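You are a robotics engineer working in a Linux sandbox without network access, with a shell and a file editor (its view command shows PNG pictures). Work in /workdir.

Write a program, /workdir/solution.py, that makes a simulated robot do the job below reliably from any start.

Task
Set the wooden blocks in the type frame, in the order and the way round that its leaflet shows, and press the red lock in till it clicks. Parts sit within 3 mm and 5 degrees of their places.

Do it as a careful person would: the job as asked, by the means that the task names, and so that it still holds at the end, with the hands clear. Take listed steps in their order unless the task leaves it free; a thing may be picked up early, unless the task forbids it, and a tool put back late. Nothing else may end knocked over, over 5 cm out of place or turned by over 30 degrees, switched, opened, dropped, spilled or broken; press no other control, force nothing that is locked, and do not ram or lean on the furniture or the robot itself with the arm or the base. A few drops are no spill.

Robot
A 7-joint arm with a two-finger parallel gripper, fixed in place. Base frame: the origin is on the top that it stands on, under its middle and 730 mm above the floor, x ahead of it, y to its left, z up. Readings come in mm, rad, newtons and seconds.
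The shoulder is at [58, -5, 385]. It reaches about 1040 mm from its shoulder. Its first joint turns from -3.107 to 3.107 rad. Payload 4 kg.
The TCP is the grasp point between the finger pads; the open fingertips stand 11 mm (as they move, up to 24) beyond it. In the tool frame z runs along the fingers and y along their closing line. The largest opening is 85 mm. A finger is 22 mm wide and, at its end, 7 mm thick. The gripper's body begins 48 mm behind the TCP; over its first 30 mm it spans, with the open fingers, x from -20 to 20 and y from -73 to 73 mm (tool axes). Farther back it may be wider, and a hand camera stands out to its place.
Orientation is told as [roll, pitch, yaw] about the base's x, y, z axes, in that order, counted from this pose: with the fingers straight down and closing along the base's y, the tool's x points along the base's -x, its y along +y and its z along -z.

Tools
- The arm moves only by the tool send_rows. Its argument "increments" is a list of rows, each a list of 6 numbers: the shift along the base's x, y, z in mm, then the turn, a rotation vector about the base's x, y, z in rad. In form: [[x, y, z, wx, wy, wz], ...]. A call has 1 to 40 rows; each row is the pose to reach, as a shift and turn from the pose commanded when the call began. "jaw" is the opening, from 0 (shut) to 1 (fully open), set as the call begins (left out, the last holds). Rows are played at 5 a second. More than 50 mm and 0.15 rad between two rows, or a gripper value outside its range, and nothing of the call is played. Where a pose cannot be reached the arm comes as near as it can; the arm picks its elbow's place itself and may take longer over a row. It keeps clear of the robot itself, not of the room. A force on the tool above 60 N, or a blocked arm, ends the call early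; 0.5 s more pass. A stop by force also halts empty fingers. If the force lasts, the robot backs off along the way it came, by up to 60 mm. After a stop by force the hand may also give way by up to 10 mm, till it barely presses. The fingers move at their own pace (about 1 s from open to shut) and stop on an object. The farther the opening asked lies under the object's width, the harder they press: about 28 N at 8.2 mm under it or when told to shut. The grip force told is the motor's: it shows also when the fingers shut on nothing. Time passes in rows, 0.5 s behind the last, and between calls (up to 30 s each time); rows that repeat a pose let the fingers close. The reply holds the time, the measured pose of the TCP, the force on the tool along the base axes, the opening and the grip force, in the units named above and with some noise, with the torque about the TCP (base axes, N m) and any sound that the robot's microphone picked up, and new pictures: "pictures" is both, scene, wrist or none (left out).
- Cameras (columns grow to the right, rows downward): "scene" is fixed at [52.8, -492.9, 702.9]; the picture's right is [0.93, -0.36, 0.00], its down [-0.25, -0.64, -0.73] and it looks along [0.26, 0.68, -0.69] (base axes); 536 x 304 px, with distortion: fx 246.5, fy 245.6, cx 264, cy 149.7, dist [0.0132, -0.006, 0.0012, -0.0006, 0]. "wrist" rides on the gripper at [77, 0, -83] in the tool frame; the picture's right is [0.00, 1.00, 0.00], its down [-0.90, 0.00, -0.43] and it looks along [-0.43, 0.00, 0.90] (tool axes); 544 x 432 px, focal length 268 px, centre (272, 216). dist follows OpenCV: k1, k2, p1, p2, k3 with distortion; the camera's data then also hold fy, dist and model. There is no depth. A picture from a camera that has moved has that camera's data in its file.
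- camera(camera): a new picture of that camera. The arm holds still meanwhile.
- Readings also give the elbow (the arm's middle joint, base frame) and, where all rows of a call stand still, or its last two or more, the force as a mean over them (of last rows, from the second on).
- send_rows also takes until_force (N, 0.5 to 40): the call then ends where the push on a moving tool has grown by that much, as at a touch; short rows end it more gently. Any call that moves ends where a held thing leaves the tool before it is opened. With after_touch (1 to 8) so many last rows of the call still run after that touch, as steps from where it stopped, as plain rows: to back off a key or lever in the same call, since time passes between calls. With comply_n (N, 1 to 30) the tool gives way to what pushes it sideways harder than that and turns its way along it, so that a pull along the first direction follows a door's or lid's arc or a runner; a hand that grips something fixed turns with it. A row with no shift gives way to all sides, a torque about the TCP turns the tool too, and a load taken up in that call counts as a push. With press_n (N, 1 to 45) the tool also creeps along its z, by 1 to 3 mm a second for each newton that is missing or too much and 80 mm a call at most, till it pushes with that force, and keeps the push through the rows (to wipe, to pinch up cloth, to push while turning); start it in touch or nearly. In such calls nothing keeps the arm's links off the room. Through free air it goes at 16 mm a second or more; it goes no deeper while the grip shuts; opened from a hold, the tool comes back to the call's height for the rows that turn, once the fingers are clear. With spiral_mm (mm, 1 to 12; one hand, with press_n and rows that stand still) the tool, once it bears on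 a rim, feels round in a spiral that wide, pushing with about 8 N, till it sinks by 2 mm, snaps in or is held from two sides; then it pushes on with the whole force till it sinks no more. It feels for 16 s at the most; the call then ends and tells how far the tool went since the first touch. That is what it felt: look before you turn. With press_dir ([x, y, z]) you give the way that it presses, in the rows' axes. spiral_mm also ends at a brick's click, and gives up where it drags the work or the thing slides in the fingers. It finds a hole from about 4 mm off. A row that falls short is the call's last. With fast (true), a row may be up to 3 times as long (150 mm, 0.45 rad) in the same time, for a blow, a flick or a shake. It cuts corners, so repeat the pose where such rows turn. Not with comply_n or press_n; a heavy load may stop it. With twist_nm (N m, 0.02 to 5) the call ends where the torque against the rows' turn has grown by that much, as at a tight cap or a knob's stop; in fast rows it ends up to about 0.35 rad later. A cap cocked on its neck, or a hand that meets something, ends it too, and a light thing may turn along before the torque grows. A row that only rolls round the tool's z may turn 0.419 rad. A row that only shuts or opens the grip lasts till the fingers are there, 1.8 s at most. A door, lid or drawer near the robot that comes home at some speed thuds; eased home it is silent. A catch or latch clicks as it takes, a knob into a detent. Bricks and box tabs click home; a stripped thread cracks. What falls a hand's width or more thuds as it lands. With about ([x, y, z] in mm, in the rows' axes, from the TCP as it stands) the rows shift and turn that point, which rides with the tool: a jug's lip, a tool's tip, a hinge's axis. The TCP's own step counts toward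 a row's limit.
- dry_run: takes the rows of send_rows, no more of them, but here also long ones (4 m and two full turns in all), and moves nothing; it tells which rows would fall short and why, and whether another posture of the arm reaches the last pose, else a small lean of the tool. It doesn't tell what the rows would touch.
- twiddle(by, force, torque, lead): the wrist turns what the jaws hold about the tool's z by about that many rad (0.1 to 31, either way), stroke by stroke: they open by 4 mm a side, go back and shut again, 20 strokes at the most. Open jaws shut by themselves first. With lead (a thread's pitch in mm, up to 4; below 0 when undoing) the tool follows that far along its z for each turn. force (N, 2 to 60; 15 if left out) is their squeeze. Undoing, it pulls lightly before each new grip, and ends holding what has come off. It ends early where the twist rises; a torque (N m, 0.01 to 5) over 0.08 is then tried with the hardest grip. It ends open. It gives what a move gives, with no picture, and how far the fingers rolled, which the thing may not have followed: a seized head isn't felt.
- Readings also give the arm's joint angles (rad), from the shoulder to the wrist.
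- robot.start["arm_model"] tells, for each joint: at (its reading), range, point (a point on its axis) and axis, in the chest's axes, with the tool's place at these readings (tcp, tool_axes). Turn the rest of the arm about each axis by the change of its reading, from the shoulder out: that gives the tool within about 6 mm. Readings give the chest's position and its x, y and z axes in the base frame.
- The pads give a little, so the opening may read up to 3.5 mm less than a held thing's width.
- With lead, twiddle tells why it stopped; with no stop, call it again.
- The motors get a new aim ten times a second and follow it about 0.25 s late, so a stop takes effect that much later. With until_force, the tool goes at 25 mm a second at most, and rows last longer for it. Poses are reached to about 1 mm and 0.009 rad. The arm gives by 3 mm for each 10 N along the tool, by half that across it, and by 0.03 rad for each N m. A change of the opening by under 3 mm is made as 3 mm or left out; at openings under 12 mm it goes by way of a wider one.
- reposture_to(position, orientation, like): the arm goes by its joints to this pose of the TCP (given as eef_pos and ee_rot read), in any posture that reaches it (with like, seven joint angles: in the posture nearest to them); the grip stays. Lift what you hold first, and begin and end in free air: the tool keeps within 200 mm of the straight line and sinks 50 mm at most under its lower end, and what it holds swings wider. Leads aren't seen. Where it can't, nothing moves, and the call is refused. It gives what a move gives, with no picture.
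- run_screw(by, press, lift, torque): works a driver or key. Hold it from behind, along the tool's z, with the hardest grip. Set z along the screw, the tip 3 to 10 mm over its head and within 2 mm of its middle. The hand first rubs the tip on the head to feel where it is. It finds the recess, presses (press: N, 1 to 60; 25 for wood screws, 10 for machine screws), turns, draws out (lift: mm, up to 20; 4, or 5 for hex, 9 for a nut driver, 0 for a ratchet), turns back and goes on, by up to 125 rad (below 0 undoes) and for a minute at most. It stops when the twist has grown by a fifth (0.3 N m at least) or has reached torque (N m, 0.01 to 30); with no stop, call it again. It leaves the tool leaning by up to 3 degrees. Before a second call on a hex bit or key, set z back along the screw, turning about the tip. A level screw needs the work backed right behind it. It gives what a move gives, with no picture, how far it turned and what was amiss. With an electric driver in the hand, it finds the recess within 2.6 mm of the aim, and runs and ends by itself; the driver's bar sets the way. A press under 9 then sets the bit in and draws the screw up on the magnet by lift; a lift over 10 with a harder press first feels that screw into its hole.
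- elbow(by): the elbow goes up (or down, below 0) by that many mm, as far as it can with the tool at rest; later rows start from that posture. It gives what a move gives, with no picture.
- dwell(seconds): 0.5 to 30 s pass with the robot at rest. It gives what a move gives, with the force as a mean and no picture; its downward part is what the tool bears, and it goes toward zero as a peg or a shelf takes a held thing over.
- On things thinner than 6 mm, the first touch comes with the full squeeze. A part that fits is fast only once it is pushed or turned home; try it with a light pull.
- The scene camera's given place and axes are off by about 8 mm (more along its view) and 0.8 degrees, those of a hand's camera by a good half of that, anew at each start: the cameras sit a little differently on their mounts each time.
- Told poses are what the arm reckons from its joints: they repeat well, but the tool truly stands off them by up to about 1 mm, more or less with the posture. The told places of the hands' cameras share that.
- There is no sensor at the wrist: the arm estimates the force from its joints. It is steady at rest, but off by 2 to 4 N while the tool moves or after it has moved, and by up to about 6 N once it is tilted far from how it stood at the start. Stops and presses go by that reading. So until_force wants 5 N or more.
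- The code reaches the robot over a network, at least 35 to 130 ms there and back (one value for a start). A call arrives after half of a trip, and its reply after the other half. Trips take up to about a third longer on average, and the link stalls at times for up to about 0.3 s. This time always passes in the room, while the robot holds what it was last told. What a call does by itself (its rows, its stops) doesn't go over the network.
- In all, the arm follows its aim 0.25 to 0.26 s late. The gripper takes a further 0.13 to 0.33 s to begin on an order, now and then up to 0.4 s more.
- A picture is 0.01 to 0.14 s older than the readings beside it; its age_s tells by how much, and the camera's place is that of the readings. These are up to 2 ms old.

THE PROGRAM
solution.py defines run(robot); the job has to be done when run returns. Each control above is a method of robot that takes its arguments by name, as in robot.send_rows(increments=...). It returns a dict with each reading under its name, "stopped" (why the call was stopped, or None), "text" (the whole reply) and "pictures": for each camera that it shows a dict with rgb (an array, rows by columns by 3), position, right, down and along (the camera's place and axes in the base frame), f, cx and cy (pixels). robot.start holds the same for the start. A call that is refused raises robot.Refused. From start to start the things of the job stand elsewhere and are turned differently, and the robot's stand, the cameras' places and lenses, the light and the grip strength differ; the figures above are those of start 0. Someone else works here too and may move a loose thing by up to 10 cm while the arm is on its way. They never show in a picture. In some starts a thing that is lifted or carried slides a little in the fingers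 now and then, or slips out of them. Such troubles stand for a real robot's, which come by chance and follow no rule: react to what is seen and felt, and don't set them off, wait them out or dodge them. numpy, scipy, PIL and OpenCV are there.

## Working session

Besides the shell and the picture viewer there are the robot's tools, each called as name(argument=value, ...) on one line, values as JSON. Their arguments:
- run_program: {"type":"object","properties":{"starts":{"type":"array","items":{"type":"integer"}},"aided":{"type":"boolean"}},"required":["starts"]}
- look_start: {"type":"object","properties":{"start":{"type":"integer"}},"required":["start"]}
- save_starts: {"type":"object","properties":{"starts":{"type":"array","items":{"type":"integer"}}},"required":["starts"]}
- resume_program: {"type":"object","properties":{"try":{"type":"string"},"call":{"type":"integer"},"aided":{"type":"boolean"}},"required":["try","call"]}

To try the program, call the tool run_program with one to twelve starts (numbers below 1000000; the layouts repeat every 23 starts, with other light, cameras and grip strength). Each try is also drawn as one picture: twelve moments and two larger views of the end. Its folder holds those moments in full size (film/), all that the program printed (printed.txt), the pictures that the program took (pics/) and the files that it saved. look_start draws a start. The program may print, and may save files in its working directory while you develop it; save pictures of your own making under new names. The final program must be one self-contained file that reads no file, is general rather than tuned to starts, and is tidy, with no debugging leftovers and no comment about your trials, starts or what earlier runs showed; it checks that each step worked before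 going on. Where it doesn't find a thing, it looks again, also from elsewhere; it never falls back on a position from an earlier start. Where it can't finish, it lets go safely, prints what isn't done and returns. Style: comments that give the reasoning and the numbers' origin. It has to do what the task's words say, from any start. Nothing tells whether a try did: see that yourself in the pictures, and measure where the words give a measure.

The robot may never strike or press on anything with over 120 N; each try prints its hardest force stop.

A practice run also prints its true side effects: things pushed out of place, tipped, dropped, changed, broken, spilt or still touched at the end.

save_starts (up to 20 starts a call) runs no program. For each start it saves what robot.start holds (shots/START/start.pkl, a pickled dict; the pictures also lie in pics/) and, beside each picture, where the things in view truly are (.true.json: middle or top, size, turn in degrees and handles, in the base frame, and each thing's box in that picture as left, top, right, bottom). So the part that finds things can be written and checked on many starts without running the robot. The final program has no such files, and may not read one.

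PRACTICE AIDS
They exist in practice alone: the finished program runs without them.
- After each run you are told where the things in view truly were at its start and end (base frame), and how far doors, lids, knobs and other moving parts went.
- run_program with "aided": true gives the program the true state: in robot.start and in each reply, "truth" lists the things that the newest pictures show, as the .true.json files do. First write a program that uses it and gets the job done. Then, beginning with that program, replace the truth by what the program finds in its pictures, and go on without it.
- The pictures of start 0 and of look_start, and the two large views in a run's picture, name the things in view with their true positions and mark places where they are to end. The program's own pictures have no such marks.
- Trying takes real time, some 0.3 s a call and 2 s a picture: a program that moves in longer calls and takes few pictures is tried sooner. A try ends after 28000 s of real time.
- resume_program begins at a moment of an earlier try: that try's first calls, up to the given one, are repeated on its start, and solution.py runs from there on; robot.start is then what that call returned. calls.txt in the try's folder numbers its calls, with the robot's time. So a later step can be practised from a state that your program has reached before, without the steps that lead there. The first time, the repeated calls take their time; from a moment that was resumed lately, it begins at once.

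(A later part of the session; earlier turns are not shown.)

run_program(starts=[3013,3014,3015,3016,3017,3018,3019,3020,3021,3022,3023,3024])

```text
start 3013: the program ran to its end; ended at 363 s after 194 calls; force stops 0; side effects: none; picture: runs/045_start3013/film.png
truly, at the start (base frame, mm): drop block middle [492.0, 72.0, 12.0], turned 168.0 degrees; letter t block middle [320.0, 199.0, 12.0], turned -72.0 degrees; letter n block middle [662.0, 216.0, 12.0], turned -72.0 degrees; letter i block middle [174.0, -27.0, 12.0], turned 149.0 degrees; letter r block middle [612.0, 288.0, 12.0], turned -18.0 degrees; letter p block middle [302.0, -189.0, 12.0], turned -27.0 degrees; leaf block middle [342.0, -25.0, 12.0], turned -105.0 degrees; red lock middle [396.0, 66.0, 10.0], turned -51.0 degrees
truly, at the end (base frame, mm): drop block middle [254.0, 21.0, 20.0], turned 45.0 degrees; letter t block middle [275.0, 41.0, 20.0], turned 45.0 degrees; letter n block middle [300.0, 67.0, 20.0], turned 45.0 degrees; letter i block middle [321.0, 88.0, 20.0], turned -135.0 degrees; letter r block middle [341.0, 108.0, 20.0], turned 45.0 degrees; letter p block middle [366.0, 133.0, 20.0], turned 45.0 degrees; leaf block middle [394.0, 161.0, 20.0], turned 45.0 degrees; red lock middle [419.0, 185.0, 18.0], turned 45.0 degrees; type leaflet middle [230.0, 339.0, 133.0], turned 56.0 degrees; scrap tray middle [650.0, 417.0, 13.0], turned 45.0 degrees
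truly, parts that move: kit box inner wall turns from 90 (shut) to 0 (open) degrees: 0 at the start, 0 to 0 on the way, 0 at the end; kit box wall top turns from 90 (shut) to 0 (open) degrees: -0 at the start, -0 to -0 on the way, -0 at the end; kit box left front ear turns from 90 (shut) to 0 (open) degrees: -0 at the start, -0 to -0 on the way, -0 at the end

start 3014: the program ran to its end; ended at 326 s after 173 calls; force stops 0; side effects: none; picture: runs/045_start3014/film.png
truly, at the start (base frame, mm): drop block middle [390.0, 298.0, 12.0], turned -31.0 degrees; letter t block middle [460.0, 83.0, 12.0], turned -42.0 degrees; letter n block middle [462.0, -28.0, 12.0], turned -131.0 degrees; letter i block middle [173.0, -25.0, 12.0], turned 20.0 degrees; letter r block middle [354.0, -3.0, 12.0], turned -61.0 degrees; letter p block middle [236.0, -176.0, 12.0], turned -96.0 degrees; leaf block middle [567.0, 137.0, 12.0], turned -3.0 degrees; red lock middle [285.0, -60.0, 10.0], turned 49.0 degrees; scrap tray middle [650.0, 417.0, 13.0], turned 45.0 degrees
truly, at the end (base frame, mm): drop block middle [254.0, 21.0, 20.0], turned 45.0 degrees; letter t block middle [275.0, 42.0, 20.0], turned 45.0 degrees; letter n block middle [300.0, 67.0, 20.0], turned -135.0 degrees; letter i block middle [321.0, 88.0, 20.0], turned 45.0 degrees; letter r block middle [340.0, 108.0, 20.0], turned 45.0 degrees; letter p block middle [366.0, 132.0, 20.0], turned 45.0 degrees; leaf block middle [393.0, 161.0, 20.0], turned 45.0 degrees; red lock middle [419.0, 185.0, 18.0], turned 45.0 degrees; type leaflet middle [163.0, 408.0, 133.0], turned 41.0 degrees; scrap tray middle [650.0, 417.0, 13.0], turned 45.0 degrees
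truly, parts that move: kit box inner wall turns from 90 (shut) to 0 (open) degrees: 0 at the start, 0 to 0 on the way, 0 at the end; kit box wall top turns from 90 (shut) to 0 (open) degrees: -0 at the start, -0 to -0 on the way, -0 at the end

start 3015: the program ran to its end; ended at 366 s after 192 calls; force stops 0; side effects: none; picture: runs/045_start3015/film.png
truly, at the start (base frame, mm): drop block middle [644.0, -277.0, 12.0], turned -115.0 degrees; letter t block middle [478.0, -304.0, 12.0], turned -136.0 degrees; letter n block middle [241.0, -295.0, 12.0], turned -161.0 degrees; letter i block middle [396.0, -290.0, 12.0], turned 86.0 degrees; letter r block middle [631.0, -166.0, 12.0], turned -147.0 degrees; letter p block middle [297.0, -95.0, 12.0], turned 126.0 degrees; leaf block middle [184.0, -376.0, 12.0], turned 139.0 degrees; red lock middle [546.0, -103.0, 10.0], turned 27.0 degrees
truly, at the end (base frame, mm): drop block middle [245.0, -215.0, 20.0], turned 0.0 degrees; letter t block middle [274.0, -215.0, 20.0], turned 0.0 degrees; letter n block middle [309.0, -215.0, 20.0], turned 0.0 degrees; letter i block middle [339.0, -215.0, 20.0], turned -180.0 degrees; letter r block middle [367.0, -215.0, 20.0], turned 0.0 degrees; letter p block middle [402.0, -215.0, 20.0], turned 0.0 degrees; leaf block middle [442.0, -215.0, 20.0], turned 0.0 degrees; red lock middle [477.0, -215.0, 18.0], turned 0.0 degrees; type leaflet middle [432.0, 70.0, 133.0], turned -4.0 degrees; scrap tray middle [805.0, -215.0, 13.0], turned 0.0 degrees

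start 3016: the program ran to its end; ended at 324 s after 184 calls; force stops 0; side effects: none; picture: runs/045_start3016/film.png
truly, at the start (base frame, mm): drop block middle [358.0, 434.0, 12.0], turned -107.0 degrees; letter t block middle [93.0, 319.0, 12.0], turned 85.0 degrees; letter n block middle [183.0, 452.0, 12.0], turned 132.0 degrees; letter i block middle [585.0, 315.0, 12.0], turned -43.0 degrees; letter r block middle [468.0, 182.0, 12.0], turned -139.0 degrees; letter p block middle [571.0, 477.0, 12.0], turned -126.0 degrees; leaf block middle [475.0, 484.0, 12.0], turned 122.0 degrees; red lock middle [282.0, 404.0, 10.0], turned 67.0 degrees; type leaflet middle [454.0, 16.0, 133.0], turned -175.0 degrees
truly, at the end (base frame, mm): drop block middle [456.0, 315.0, 20.0], turned 180.0 degrees; letter t block middle [427.0, 315.0, 20.0], turned 180.0 degrees; letter n block middle [391.0, 315.0, 20.0], turned 0.0 degrees; letter i block middle [361.0, 315.0, 20.0], turned 0.0 degrees; letter r block middle [333.0, 315.0, 20.0], turned 180.0 degrees; letter p block middle [298.0, 315.0, 20.0], turned 180.0 degrees; leaf block middle [258.0, 315.0, 20.0], turned -180.0 degrees; red lock middle [223.0, 315.0, 18.0], turned 0.0 degrees; scrap tray middle [-105.0, 315.0, 13.0], turned 180.0 degrees; type leaflet middle [454.0, 16.0, 133.0], turned -175.0 degrees
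truly, parts that move: kit box inner wall turns from 90 (shut) to 0 (open) degrees: 0 at the start, 0 to 0 on the way, 0 at the end; kit box wall top turns from 90 (shut) to 0 (open) degrees: -0 at the start, -0 to -0 on the way, -0 at the end; kit box front wall turns from 90 (shut) to 0 (open) degrees: -0 at the start, -0 to -0 on the way, -0 at the end; kit box left front ear turns from 90 (shut) to 0 (open) degrees: -0 at the start, -0 to -0 on the way, -0 at the end

start 3017: the program ran to its end; ended at 337 s after 177 calls; force stops 0; side effects: none; picture: runs/045_start3017/film.png
truly, at the start (base frame, mm): drop block middle [599.0, 73.0, 12.0], turned 82.0 degrees; letter t block middle [556.0, 180.0, 12.0], turned 65.0 degrees; letter n block middle [356.0, 156.0, 12.0], turned -51.0 degrees; letter i block middle [247.0, -68.0, 12.0], turned -114.0 degrees; letter r block middle [473.0, 319.0, 12.0], turned 94.0 degrees; letter p block middle [477.0, 67.0, 12.0], turned -84.0 degrees; leaf block middle [461.0, -85.0, 12.0], turned 142.0 degrees; red lock middle [592.0, 243.0, 10.0], turned -140.0 degrees
truly, at the end (base frame, mm): drop block middle [289.0, -14.0, 20.0], turned 45.0 degrees; letter t block middle [310.0, 6.0, 20.0], turned 45.0 degrees; letter n block middle [335.0, 31.0, 20.0], turned 45.0 degrees; letter i block middle [356.0, 52.0, 20.0], turned -135.0 degrees; letter r block middle [376.0, 72.0, 20.0], turned 45.0 degrees; letter p block middle [402.0, 98.0, 20.0], turned 45.0 degrees; leaf block middle [430.0, 125.0, 20.0], turned 45.0 degrees; red lock middle [454.0, 150.0, 18.0], turned -135.0 degrees; type leaflet middle [252.0, 314.0, 133.0], turned 48.0 degrees; scrap tray middle [686.0, 382.0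, 13.0], turned 45.0 degrees
truly, parts that move: kit box inner wall turns from 90 (shut) to 0 (open) degrees: 0 at the start, 0 to 0 on the way, 0 at the end

start 3018: the program ran to its end; ended at 355 s after 191 calls; force stops 0; side effects: none; picture: runs/045_start3018/film.png
truly, at the start (base frame, mm): drop block middle [703.0, 283.0, 12.0], turned -144.0 degrees; letter t block middle [390.0, 351.0, 12.0], turned -73.0 degrees; letter n block middle [426.0, 98.0, 12.0], turned -47.0 degrees; letter i block middle [197.0, 95.0, 12.0], turned -102.0 degrees; letter r block middle [582.0, 105.0, 12.0], turned -136.0 degrees; letter p block middle [505.0, 90.0, 12.0], turned 47.0 degrees; leaf block middle [247.0, 184.0, 12.0], turned -111.0 degrees; red lock middle [619.0, 347.0, 10.0], turned -138.0 degrees
truly, at the end (base frame, mm): drop block middle [289.0, 56.0, 20.0], turned 45.0 degrees; letter t block middle [310.0, 76.0, 20.0], turned 45.0 degrees; letter n block middle [335.0, 102.0, 20.0], turned 45.0 degrees; letter i block middle [356.0, 123.0, 20.0], turned -135.0 degrees; letter r block middle [376.0, 143.0, 20.0], turned 45.0 degrees; letter p block middle [401.0, 168.0, 20.0], turned 45.0 degrees; leaf block middle [429.0, 195.0, 20.0], turned 45.0 degrees; red lock middle [454.0, 221.0, 18.0], turned -135.0 degrees; type leaflet middle [204.0, 465.0, 133.0], turned 40.0 degrees; scrap tray middle [686.0, 453.0, 13.0], turned 45.0 degrees

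start 3019: the program ran to its end; ended at 403 s after 209 calls; force stops 0; side effects: none; picture: runs/045_start3019/film.png
truly, at the start (base frame, mm): drop block middle [192.0, 439.0, 12.0], turned 78.0 degrees; letter t block middle [375.0, 413.0, 12.0], turned -157.0 degrees; letter n block middle [367.0, 570.0, 12.0], turned -162.0 degrees; letter i block middle [331.0, 91.0, 12.0], turned -66.0 degrees; letter r block middle [113.0, 393.0, 12.0], turned -158.0 degrees; letter p block middle [188.0, 94.0, 12.0], turned 74.0 degrees; leaf block middle [420.0, 269.0, 12.0], turned 155.0 degrees; red lock middle [456.0, 543.0, 10.0], turned 144.0 degrees; type leaflet middle [-66.0, 641.0, 134.0], turned 83.0 degrees; scrap tray middle [265.0, 755.0, 13.0], turned 90.0 degrees
truly, at the end (base frame, mm): drop block middle [265.0, 194.0, 20.0], turned 90.0 degrees; letter t block middle [265.0, 223.0, 20.0], turned 90.0 degrees; letter n block middle [265.0, 260.0, 20.0], turned -90.0 degrees; letter i block middle [265.0, 289.0, 20.0], turned 90.0 degrees; letter r block middle [265.0, 317.0, 20.0], turned 90.0 degrees; letter p block middle [265.0, 353.0, 20.0], turned 90.0 degrees; leaf block middle [265.0, 392.0, 20.0], turned 90.0 degrees; red lock middle [265.0, 427.0, 18.0], turned -90.0 degrees; scrap tray middle [265.0, 755.0, 13.0], turned 90.0 degrees; type leaflet middle [-66.0, 641.0, 134.0], turned 83.0 degrees
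truly, parts that move: kit box inner wall turns from 90 (shut) to 0 (open) degrees: 0 at the start, 0 to 0 on the way, 0 at the end; kit box wall top turns from 90 (shut) to 0 (open) degrees: -0 at the start, -0 to -0 on the way, -0 at the end

start 3020: the program ran to its end; ended at 459 s after 251 calls; force stops 0; side effects: none; picture: runs/045_start3020/film.png
truly, at the start (base frame, mm): drop block middle [581.0, 2.0, 12.0], turned -48.0 degrees; letter n block middle [720.0, 144.0, 12.0], turned 150.0 degrees; letter i block middle [261.0, -56.0, 12.0], turned -60.0 degrees; letter r block middle [570.0, 78.0, 12.0], turned -50.0 degrees; letter p block middle [179.0, -17.0, 12.0], turned -141.0 degrees; leaf block middle [431.0, -51.0, 12.0], turned -176.0 degrees; red lock middle [580.0, 299.0, 10.0], turned 120.0 degrees
truly, at the end (base frame, mm): drop block middle [325.0, 21.0, 20.0], turned 45.0 degrees; letter t block middle [346.0, 41.0, 20.0], turned 45.0 degrees; letter n block middle [371.0, 66.0, 20.0], turned -135.0 degrees; letter i block middle [391.0, 87.0, 20.0], turned 45.0 degrees; letter r block middle [411.0, 107.0, 20.0], turned 45.0 degrees; letter p block middle [436.0, 132.0, 20.0], turned 45.0 degrees; leaf block middle [463.0, 160.0, 20.0], turned 45.0 degrees; red lock middle [489.0, 185.0, 18.0], turned -135.0 degrees; type leaflet middle [309.0, 233.0, 133.0], turned 46.0 degrees; scrap tray middle [721.0, 417.0, 13.0], turned 45.0 degrees
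truly, parts that move: kit box inner wall turns from 90 (shut) to 0 (open) degrees: 0 at the start, 0 to 0 on the way, 0 at the end; kit box wall top turns from 90 (shut) to 0 (open) degrees: -0 at the start, -0 to -0 on the way, -0 at the end; kit box left front ear turns from 90 (shut) to 0 (open) degrees: -0 at the start, -0 to -0 on the way, -0 at the end; kit box right front ear turns from 90 (shut) to 0 (open) degrees: -0 at the start, -0 to -0 on the way, -0 at the end; kit box front wall turns from 90 (shut) to 0 (open) degrees: -0 at the start, -0 to -0 on the way, -0 at the end
The leaf is not in the fingers; seeking it again.

start 3021: the program ran to its end; ended at 379 s after 197 calls; force stops 0; side effects: none; picture: runs/045_start3021/film.png
truly, at the start (base frame, mm): drop block middle [285.0, 439.0, 12.0], turned -92.0 degrees; letter t block middle [34.0, 499.0, 12.0], turned -88.0 degrees; letter n block middle [200.0, 477.0, 12.0], turned -55.0 degrees; letter i block middle [291.0, 193.0, 12.0], turned -54.0 degrees; letter r block middle [484.0, 181.0, 12.0], turned 16.0 degrees; letter p block middle [589.0, 481.0, 12.0], turned -115.0 degrees; leaf block middle [386.0, 422.0, 12.0], turned 18.0 degrees; red lock middle [95.0, 276.0, 10.0], turned 81.0 degrees
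truly, at the end (base frame, mm): drop block middle [456.0, 315.0, 20.0], turned -180.0 degrees; letter t block middle [427.0, 315.0, 20.0], turned -180.0 degrees; letter n block middle [391.0, 315.0, 20.0], turned 180.0 degrees; letter i block middle [361.0, 315.0, 20.0], turned 0.0 degrees; letter r block middle [333.0, 315.0, 20.0], turned 180.0 degrees; letter p block middle [298.0, 315.0, 20.0], turned -180.0 degrees; leaf block middle [258.0, 315.0, 20.0], turned -180.0 degrees; red lock middle [223.0, 315.0, 18.0], turned 0.0 degrees; scrap tray middle [-105.0, 315.0, 13.0], turned 180.0 degrees; type leaflet middle [466.0, 35.0, 133.0], turned 180.0 degrees
truly, parts that move: kit box inner wall turns from 90 (shut) to 0 (open) degrees: 0 at the start, 0 to 0 on the way, 0 at the end; kit box wall top turns from 90 (shut) to 0 (open) degrees: -0 at the start, -0 to -0 on the way, -0 at the end; kit box left front ear turns from 90 (shut) to 0 (open) degrees: -0 at the start, -0 to -0 on the way, -0 at the end; kit box front wall turns from 90 (shut) to 0 (open) degrees: -0 at the start, -0 to -0 on the way, -0 at the end
The leaf is not in the fingers; seeking it again.
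The leaf is not in the fingers; seeking it again.

start 3022: the program ran to its end; ended at 303 s after 172 calls; force stops 0; side effects: none; picture: runs/045_start3022/film.png
truly, at the start (base frame, mm): drop block middle [218.0, 402.0, 12.0], turned 94.0 degrees; letter t block middle [79.0, 436.0, 12.0], turned 164.0 degrees; letter n block middle [416.0, 405.0, 12.0], turned 171.0 degrees; letter i block middle [306.0, 435.0, 12.0], turned 118.0 degrees; letter r block middle [303.0, 198.0, 12.0], turned 100.0 degrees; letter p block middle [380.0, 197.0, 12.0], turned 22.0 degrees; leaf block middle [634.0, 419.0, 12.0], turned -72.0 degrees; red lock middle [197.0, 461.0, 10.0], turned -84.0 degrees; type leaflet middle [450.0, 31.0, 133.0], turned 174.0 degrees
truly, at the end (base frame, mm): drop block middle [455.0, 315.0, 20.0], turned -180.0 degrees; letter t block middle [426.0, 315.0, 20.0], turned -180.0 degrees; letter n block middle [390.0, 315.0, 20.0], turned -180.0 degrees; letter i block middle [361.0, 315.0, 20.0], turned 0.0 degrees; letter r block middle [332.0, 315.0, 20.0], turned -179.0 degrees; letter p block middle [297.0, 315.0, 20.0], turned -179.0 degrees; leaf block middle [258.0, 315.0, 20.0], turned -179.0 degrees; red lock middle [223.0, 315.0, 18.0], turned 180.0 degrees; scrap tray middle [-105.0, 315.0, 13.0], turned 180.0 degrees; type leaflet middle [450.0, 31.0, 133.0], turned 174.0 degrees
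truly, parts that move: kit box inner wall turns from 90 (shut) to 0 (open) degrees: 0 at the start, 0 to 0 on the way, 0 at the end; kit box wall top turns from 90 (shut) to 0 (open) degrees: -0 at the start, -0 to -0 on the way, -0 at the end; kit box left front ear turns from 90 (shut) to 0 (open) degrees: -0 at the start, -0 to -0 on the way, -0 at the end; kit box front wall turns from 90 (shut) to 0 (open) degrees: -0 at the start, -0 to -0 on the way, -0 at the end
The drop is not in the fingers; seeking it again.

start 3023: the program ran to its end; ended at 328 s after 184 calls; force stops 0; side effects: none; picture: runs/045_start3023/film.png
truly, at the start (base frame, mm): drop block middle [634.0, 129.0, 12.0], turned -165.0 degrees; letter t block middle [512.0, 91.0, 12.0], turned -89.0 degrees; letter n block middle [556.0, 14.0, 12.0], turned 10.0 degrees; letter i block middle [179.0, 81.0, 12.0], turned -79.0 degrees; letter r block middle [509.0, 367.0, 12.0], turned -65.0 degrees; letter p block middle [414.0, -50.0, 12.0], turned 21.0 degrees; leaf block middle [446.0, 13.0, 12.0], turned -135.0 degrees; red lock middle [303.0, 169.0, 10.0], turned -174.0 degrees; type leaflet middle [224.0, 316.0, 133.0], turned 54.0 degrees; scrap tray middle [686.0, 382.0, 13.0], turned 45.0 degrees
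truly, at the end (base frame, mm): drop block middle [290.0, -15.0, 20.0], turned 45.0 degrees; letter t block middle [310.0, 6.0, 20.0], turned 45.0 degrees; letter n block middle [335.0, 32.0, 20.0], turned 45.0 degrees; letter i block middle [356.0, 52.0, 20.0], turned -135.0 degrees; letter r block middle [376.0, 72.0, 20.0], turned 45.0 degrees; letter p block middle [401.0, 97.0, 20.0], turned 45.0 degrees; leaf block middle [429.0, 125.0, 20.0], turned 45.0 degrees; red lock middle [454.0, 150.0, 18.0], turned -135.0 degrees; type leaflet middle [224.0, 316.0, 133.0], turned 54.0 degrees; scrap tray middle [686.0, 382.0, 13.0], turned 45.0 degrees

start 3024: the program ran to its end; ended at 470 s after 258 calls; force stops 0; side effects: none; picture: runs/045_start3024/film.png
truly, at the start (base frame, mm): drop block middle [595.0, 392.0, 12.0], turned 25.0 degrees; letter t block middle [707.0, 275.0, 12.0], turned 66.0 degrees; letter n block middle [561.0, 12.0, 12.0], turned -89.0 degrees; letter i block middle [289.0, 151.0, 12.0], turned 33.0 degrees; letter r block middle [602.0, 232.0, 12.0], turned 116.0 degrees; letter p block middle [391.0, -157.0, 12.0], turned 120.0 degrees; leaf block middle [452.0, -43.0, 12.0], turned -36.0 degrees; red lock middle [591.0, 87.0, 10.0], turned 175.0 degrees; type leaflet middle [276.0, 388.0, 133.0], turned 39.0 degrees; scrap tray middle [721.0, 417.0, 13.0], turned 45.0 degrees
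truly, at the end (base frame, mm): drop block middle [325.0, 21.0, 20.0], turned 45.0 degrees; letter t block middle [345.0, 41.0, 20.0], turned 45.0 degrees; letter n block middle [370.0, 67.0, 20.0], turned 45.0 degrees; letter i block middle [392.0, 87.0, 20.0], turned 45.0 degrees; letter r block middle [411.0, 107.0, 20.0], turned 45.0 degrees; letter p block middle [436.0, 132.0, 20.0], turned 45.0 degrees; leaf block middle [464.0, 160.0, 20.0], turned 45.0 degrees; red lock middle [489.0, 185.0, 18.0], turned -135.0 degrees; type leaflet middle [276.0, 388.0, 133.0], turned 39.0 degrees; scrap tray middle [721.0, 417.0, 13.0], turned 45.0 degrees
The R is not in the fingers; seeking it again.
The R is not in the fingers; seeking it again.
```

```bash
cd /workdir; cmp solution.py sol_final4.py && cmp solution.py runs/045_start3024/solution.py && echo same; cat runs/04[45]_*/printed.txt | grep -c 'not in the fingers'; grep -l 'not in the fingers' runs/04[45]_*/printed.txt | wc -l; grep -v 'not in the fingers' runs/04[45]_*/printed.txt | grep ':.'; python3 - <<'EOF'
import cv2,glob,numpy as np
ims=[]
for r in sorted(glob.glob('/workdir/runs/04[45]_*')):
    im=cv2.imread(sorted(glob.glob(r+'/pics/*wrist.png'))[-1]); im=im[60:400,190:354].copy(); cv2.putText(im,r[-4:],(2,16),0,0.55,(0,255,0),2); ims.append(im)
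ims.append(np.zeros_like(ims[0]))
cv2.imwrite('/workdir/tmp/ends.png',np.vstack([np.hstack(ims[i:i+8]) for i in range(0,24,8)]))
EOF
```

```text
same
14
9
```

```bash
cd /workdir && cmp solution.py sol_final4.py && echo same && python -m py_compile solution.py && wc -l solution.py && ls -la tmp/ends.png
```

```text
same
1959 solution.py
-rw-r--r-- 1 agent agent 1868087 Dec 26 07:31 tmp/ends.png
```

View /workdir/tmp/ends.png

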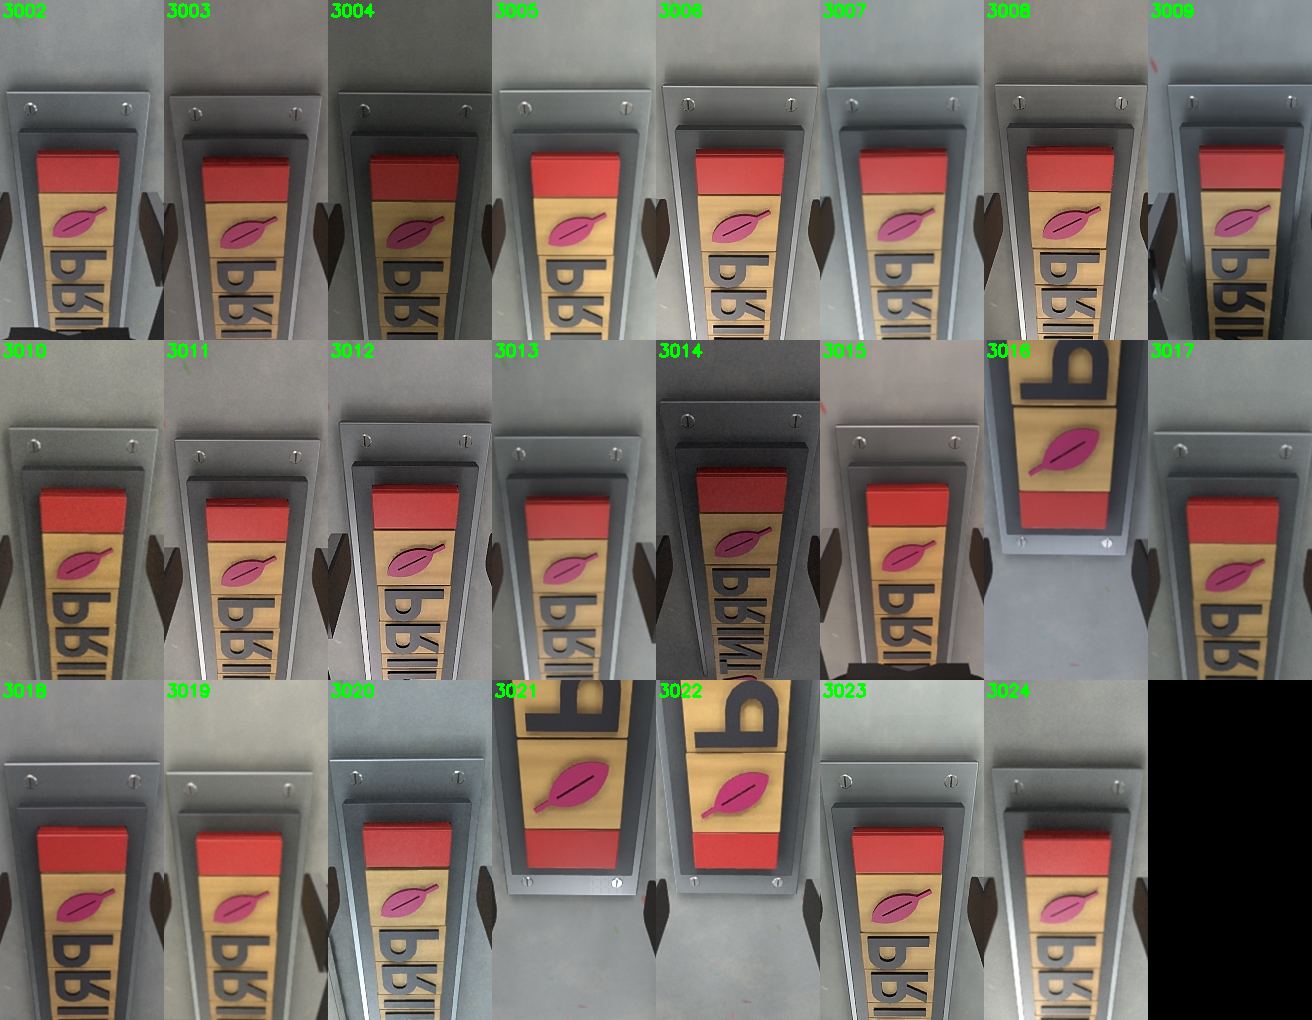

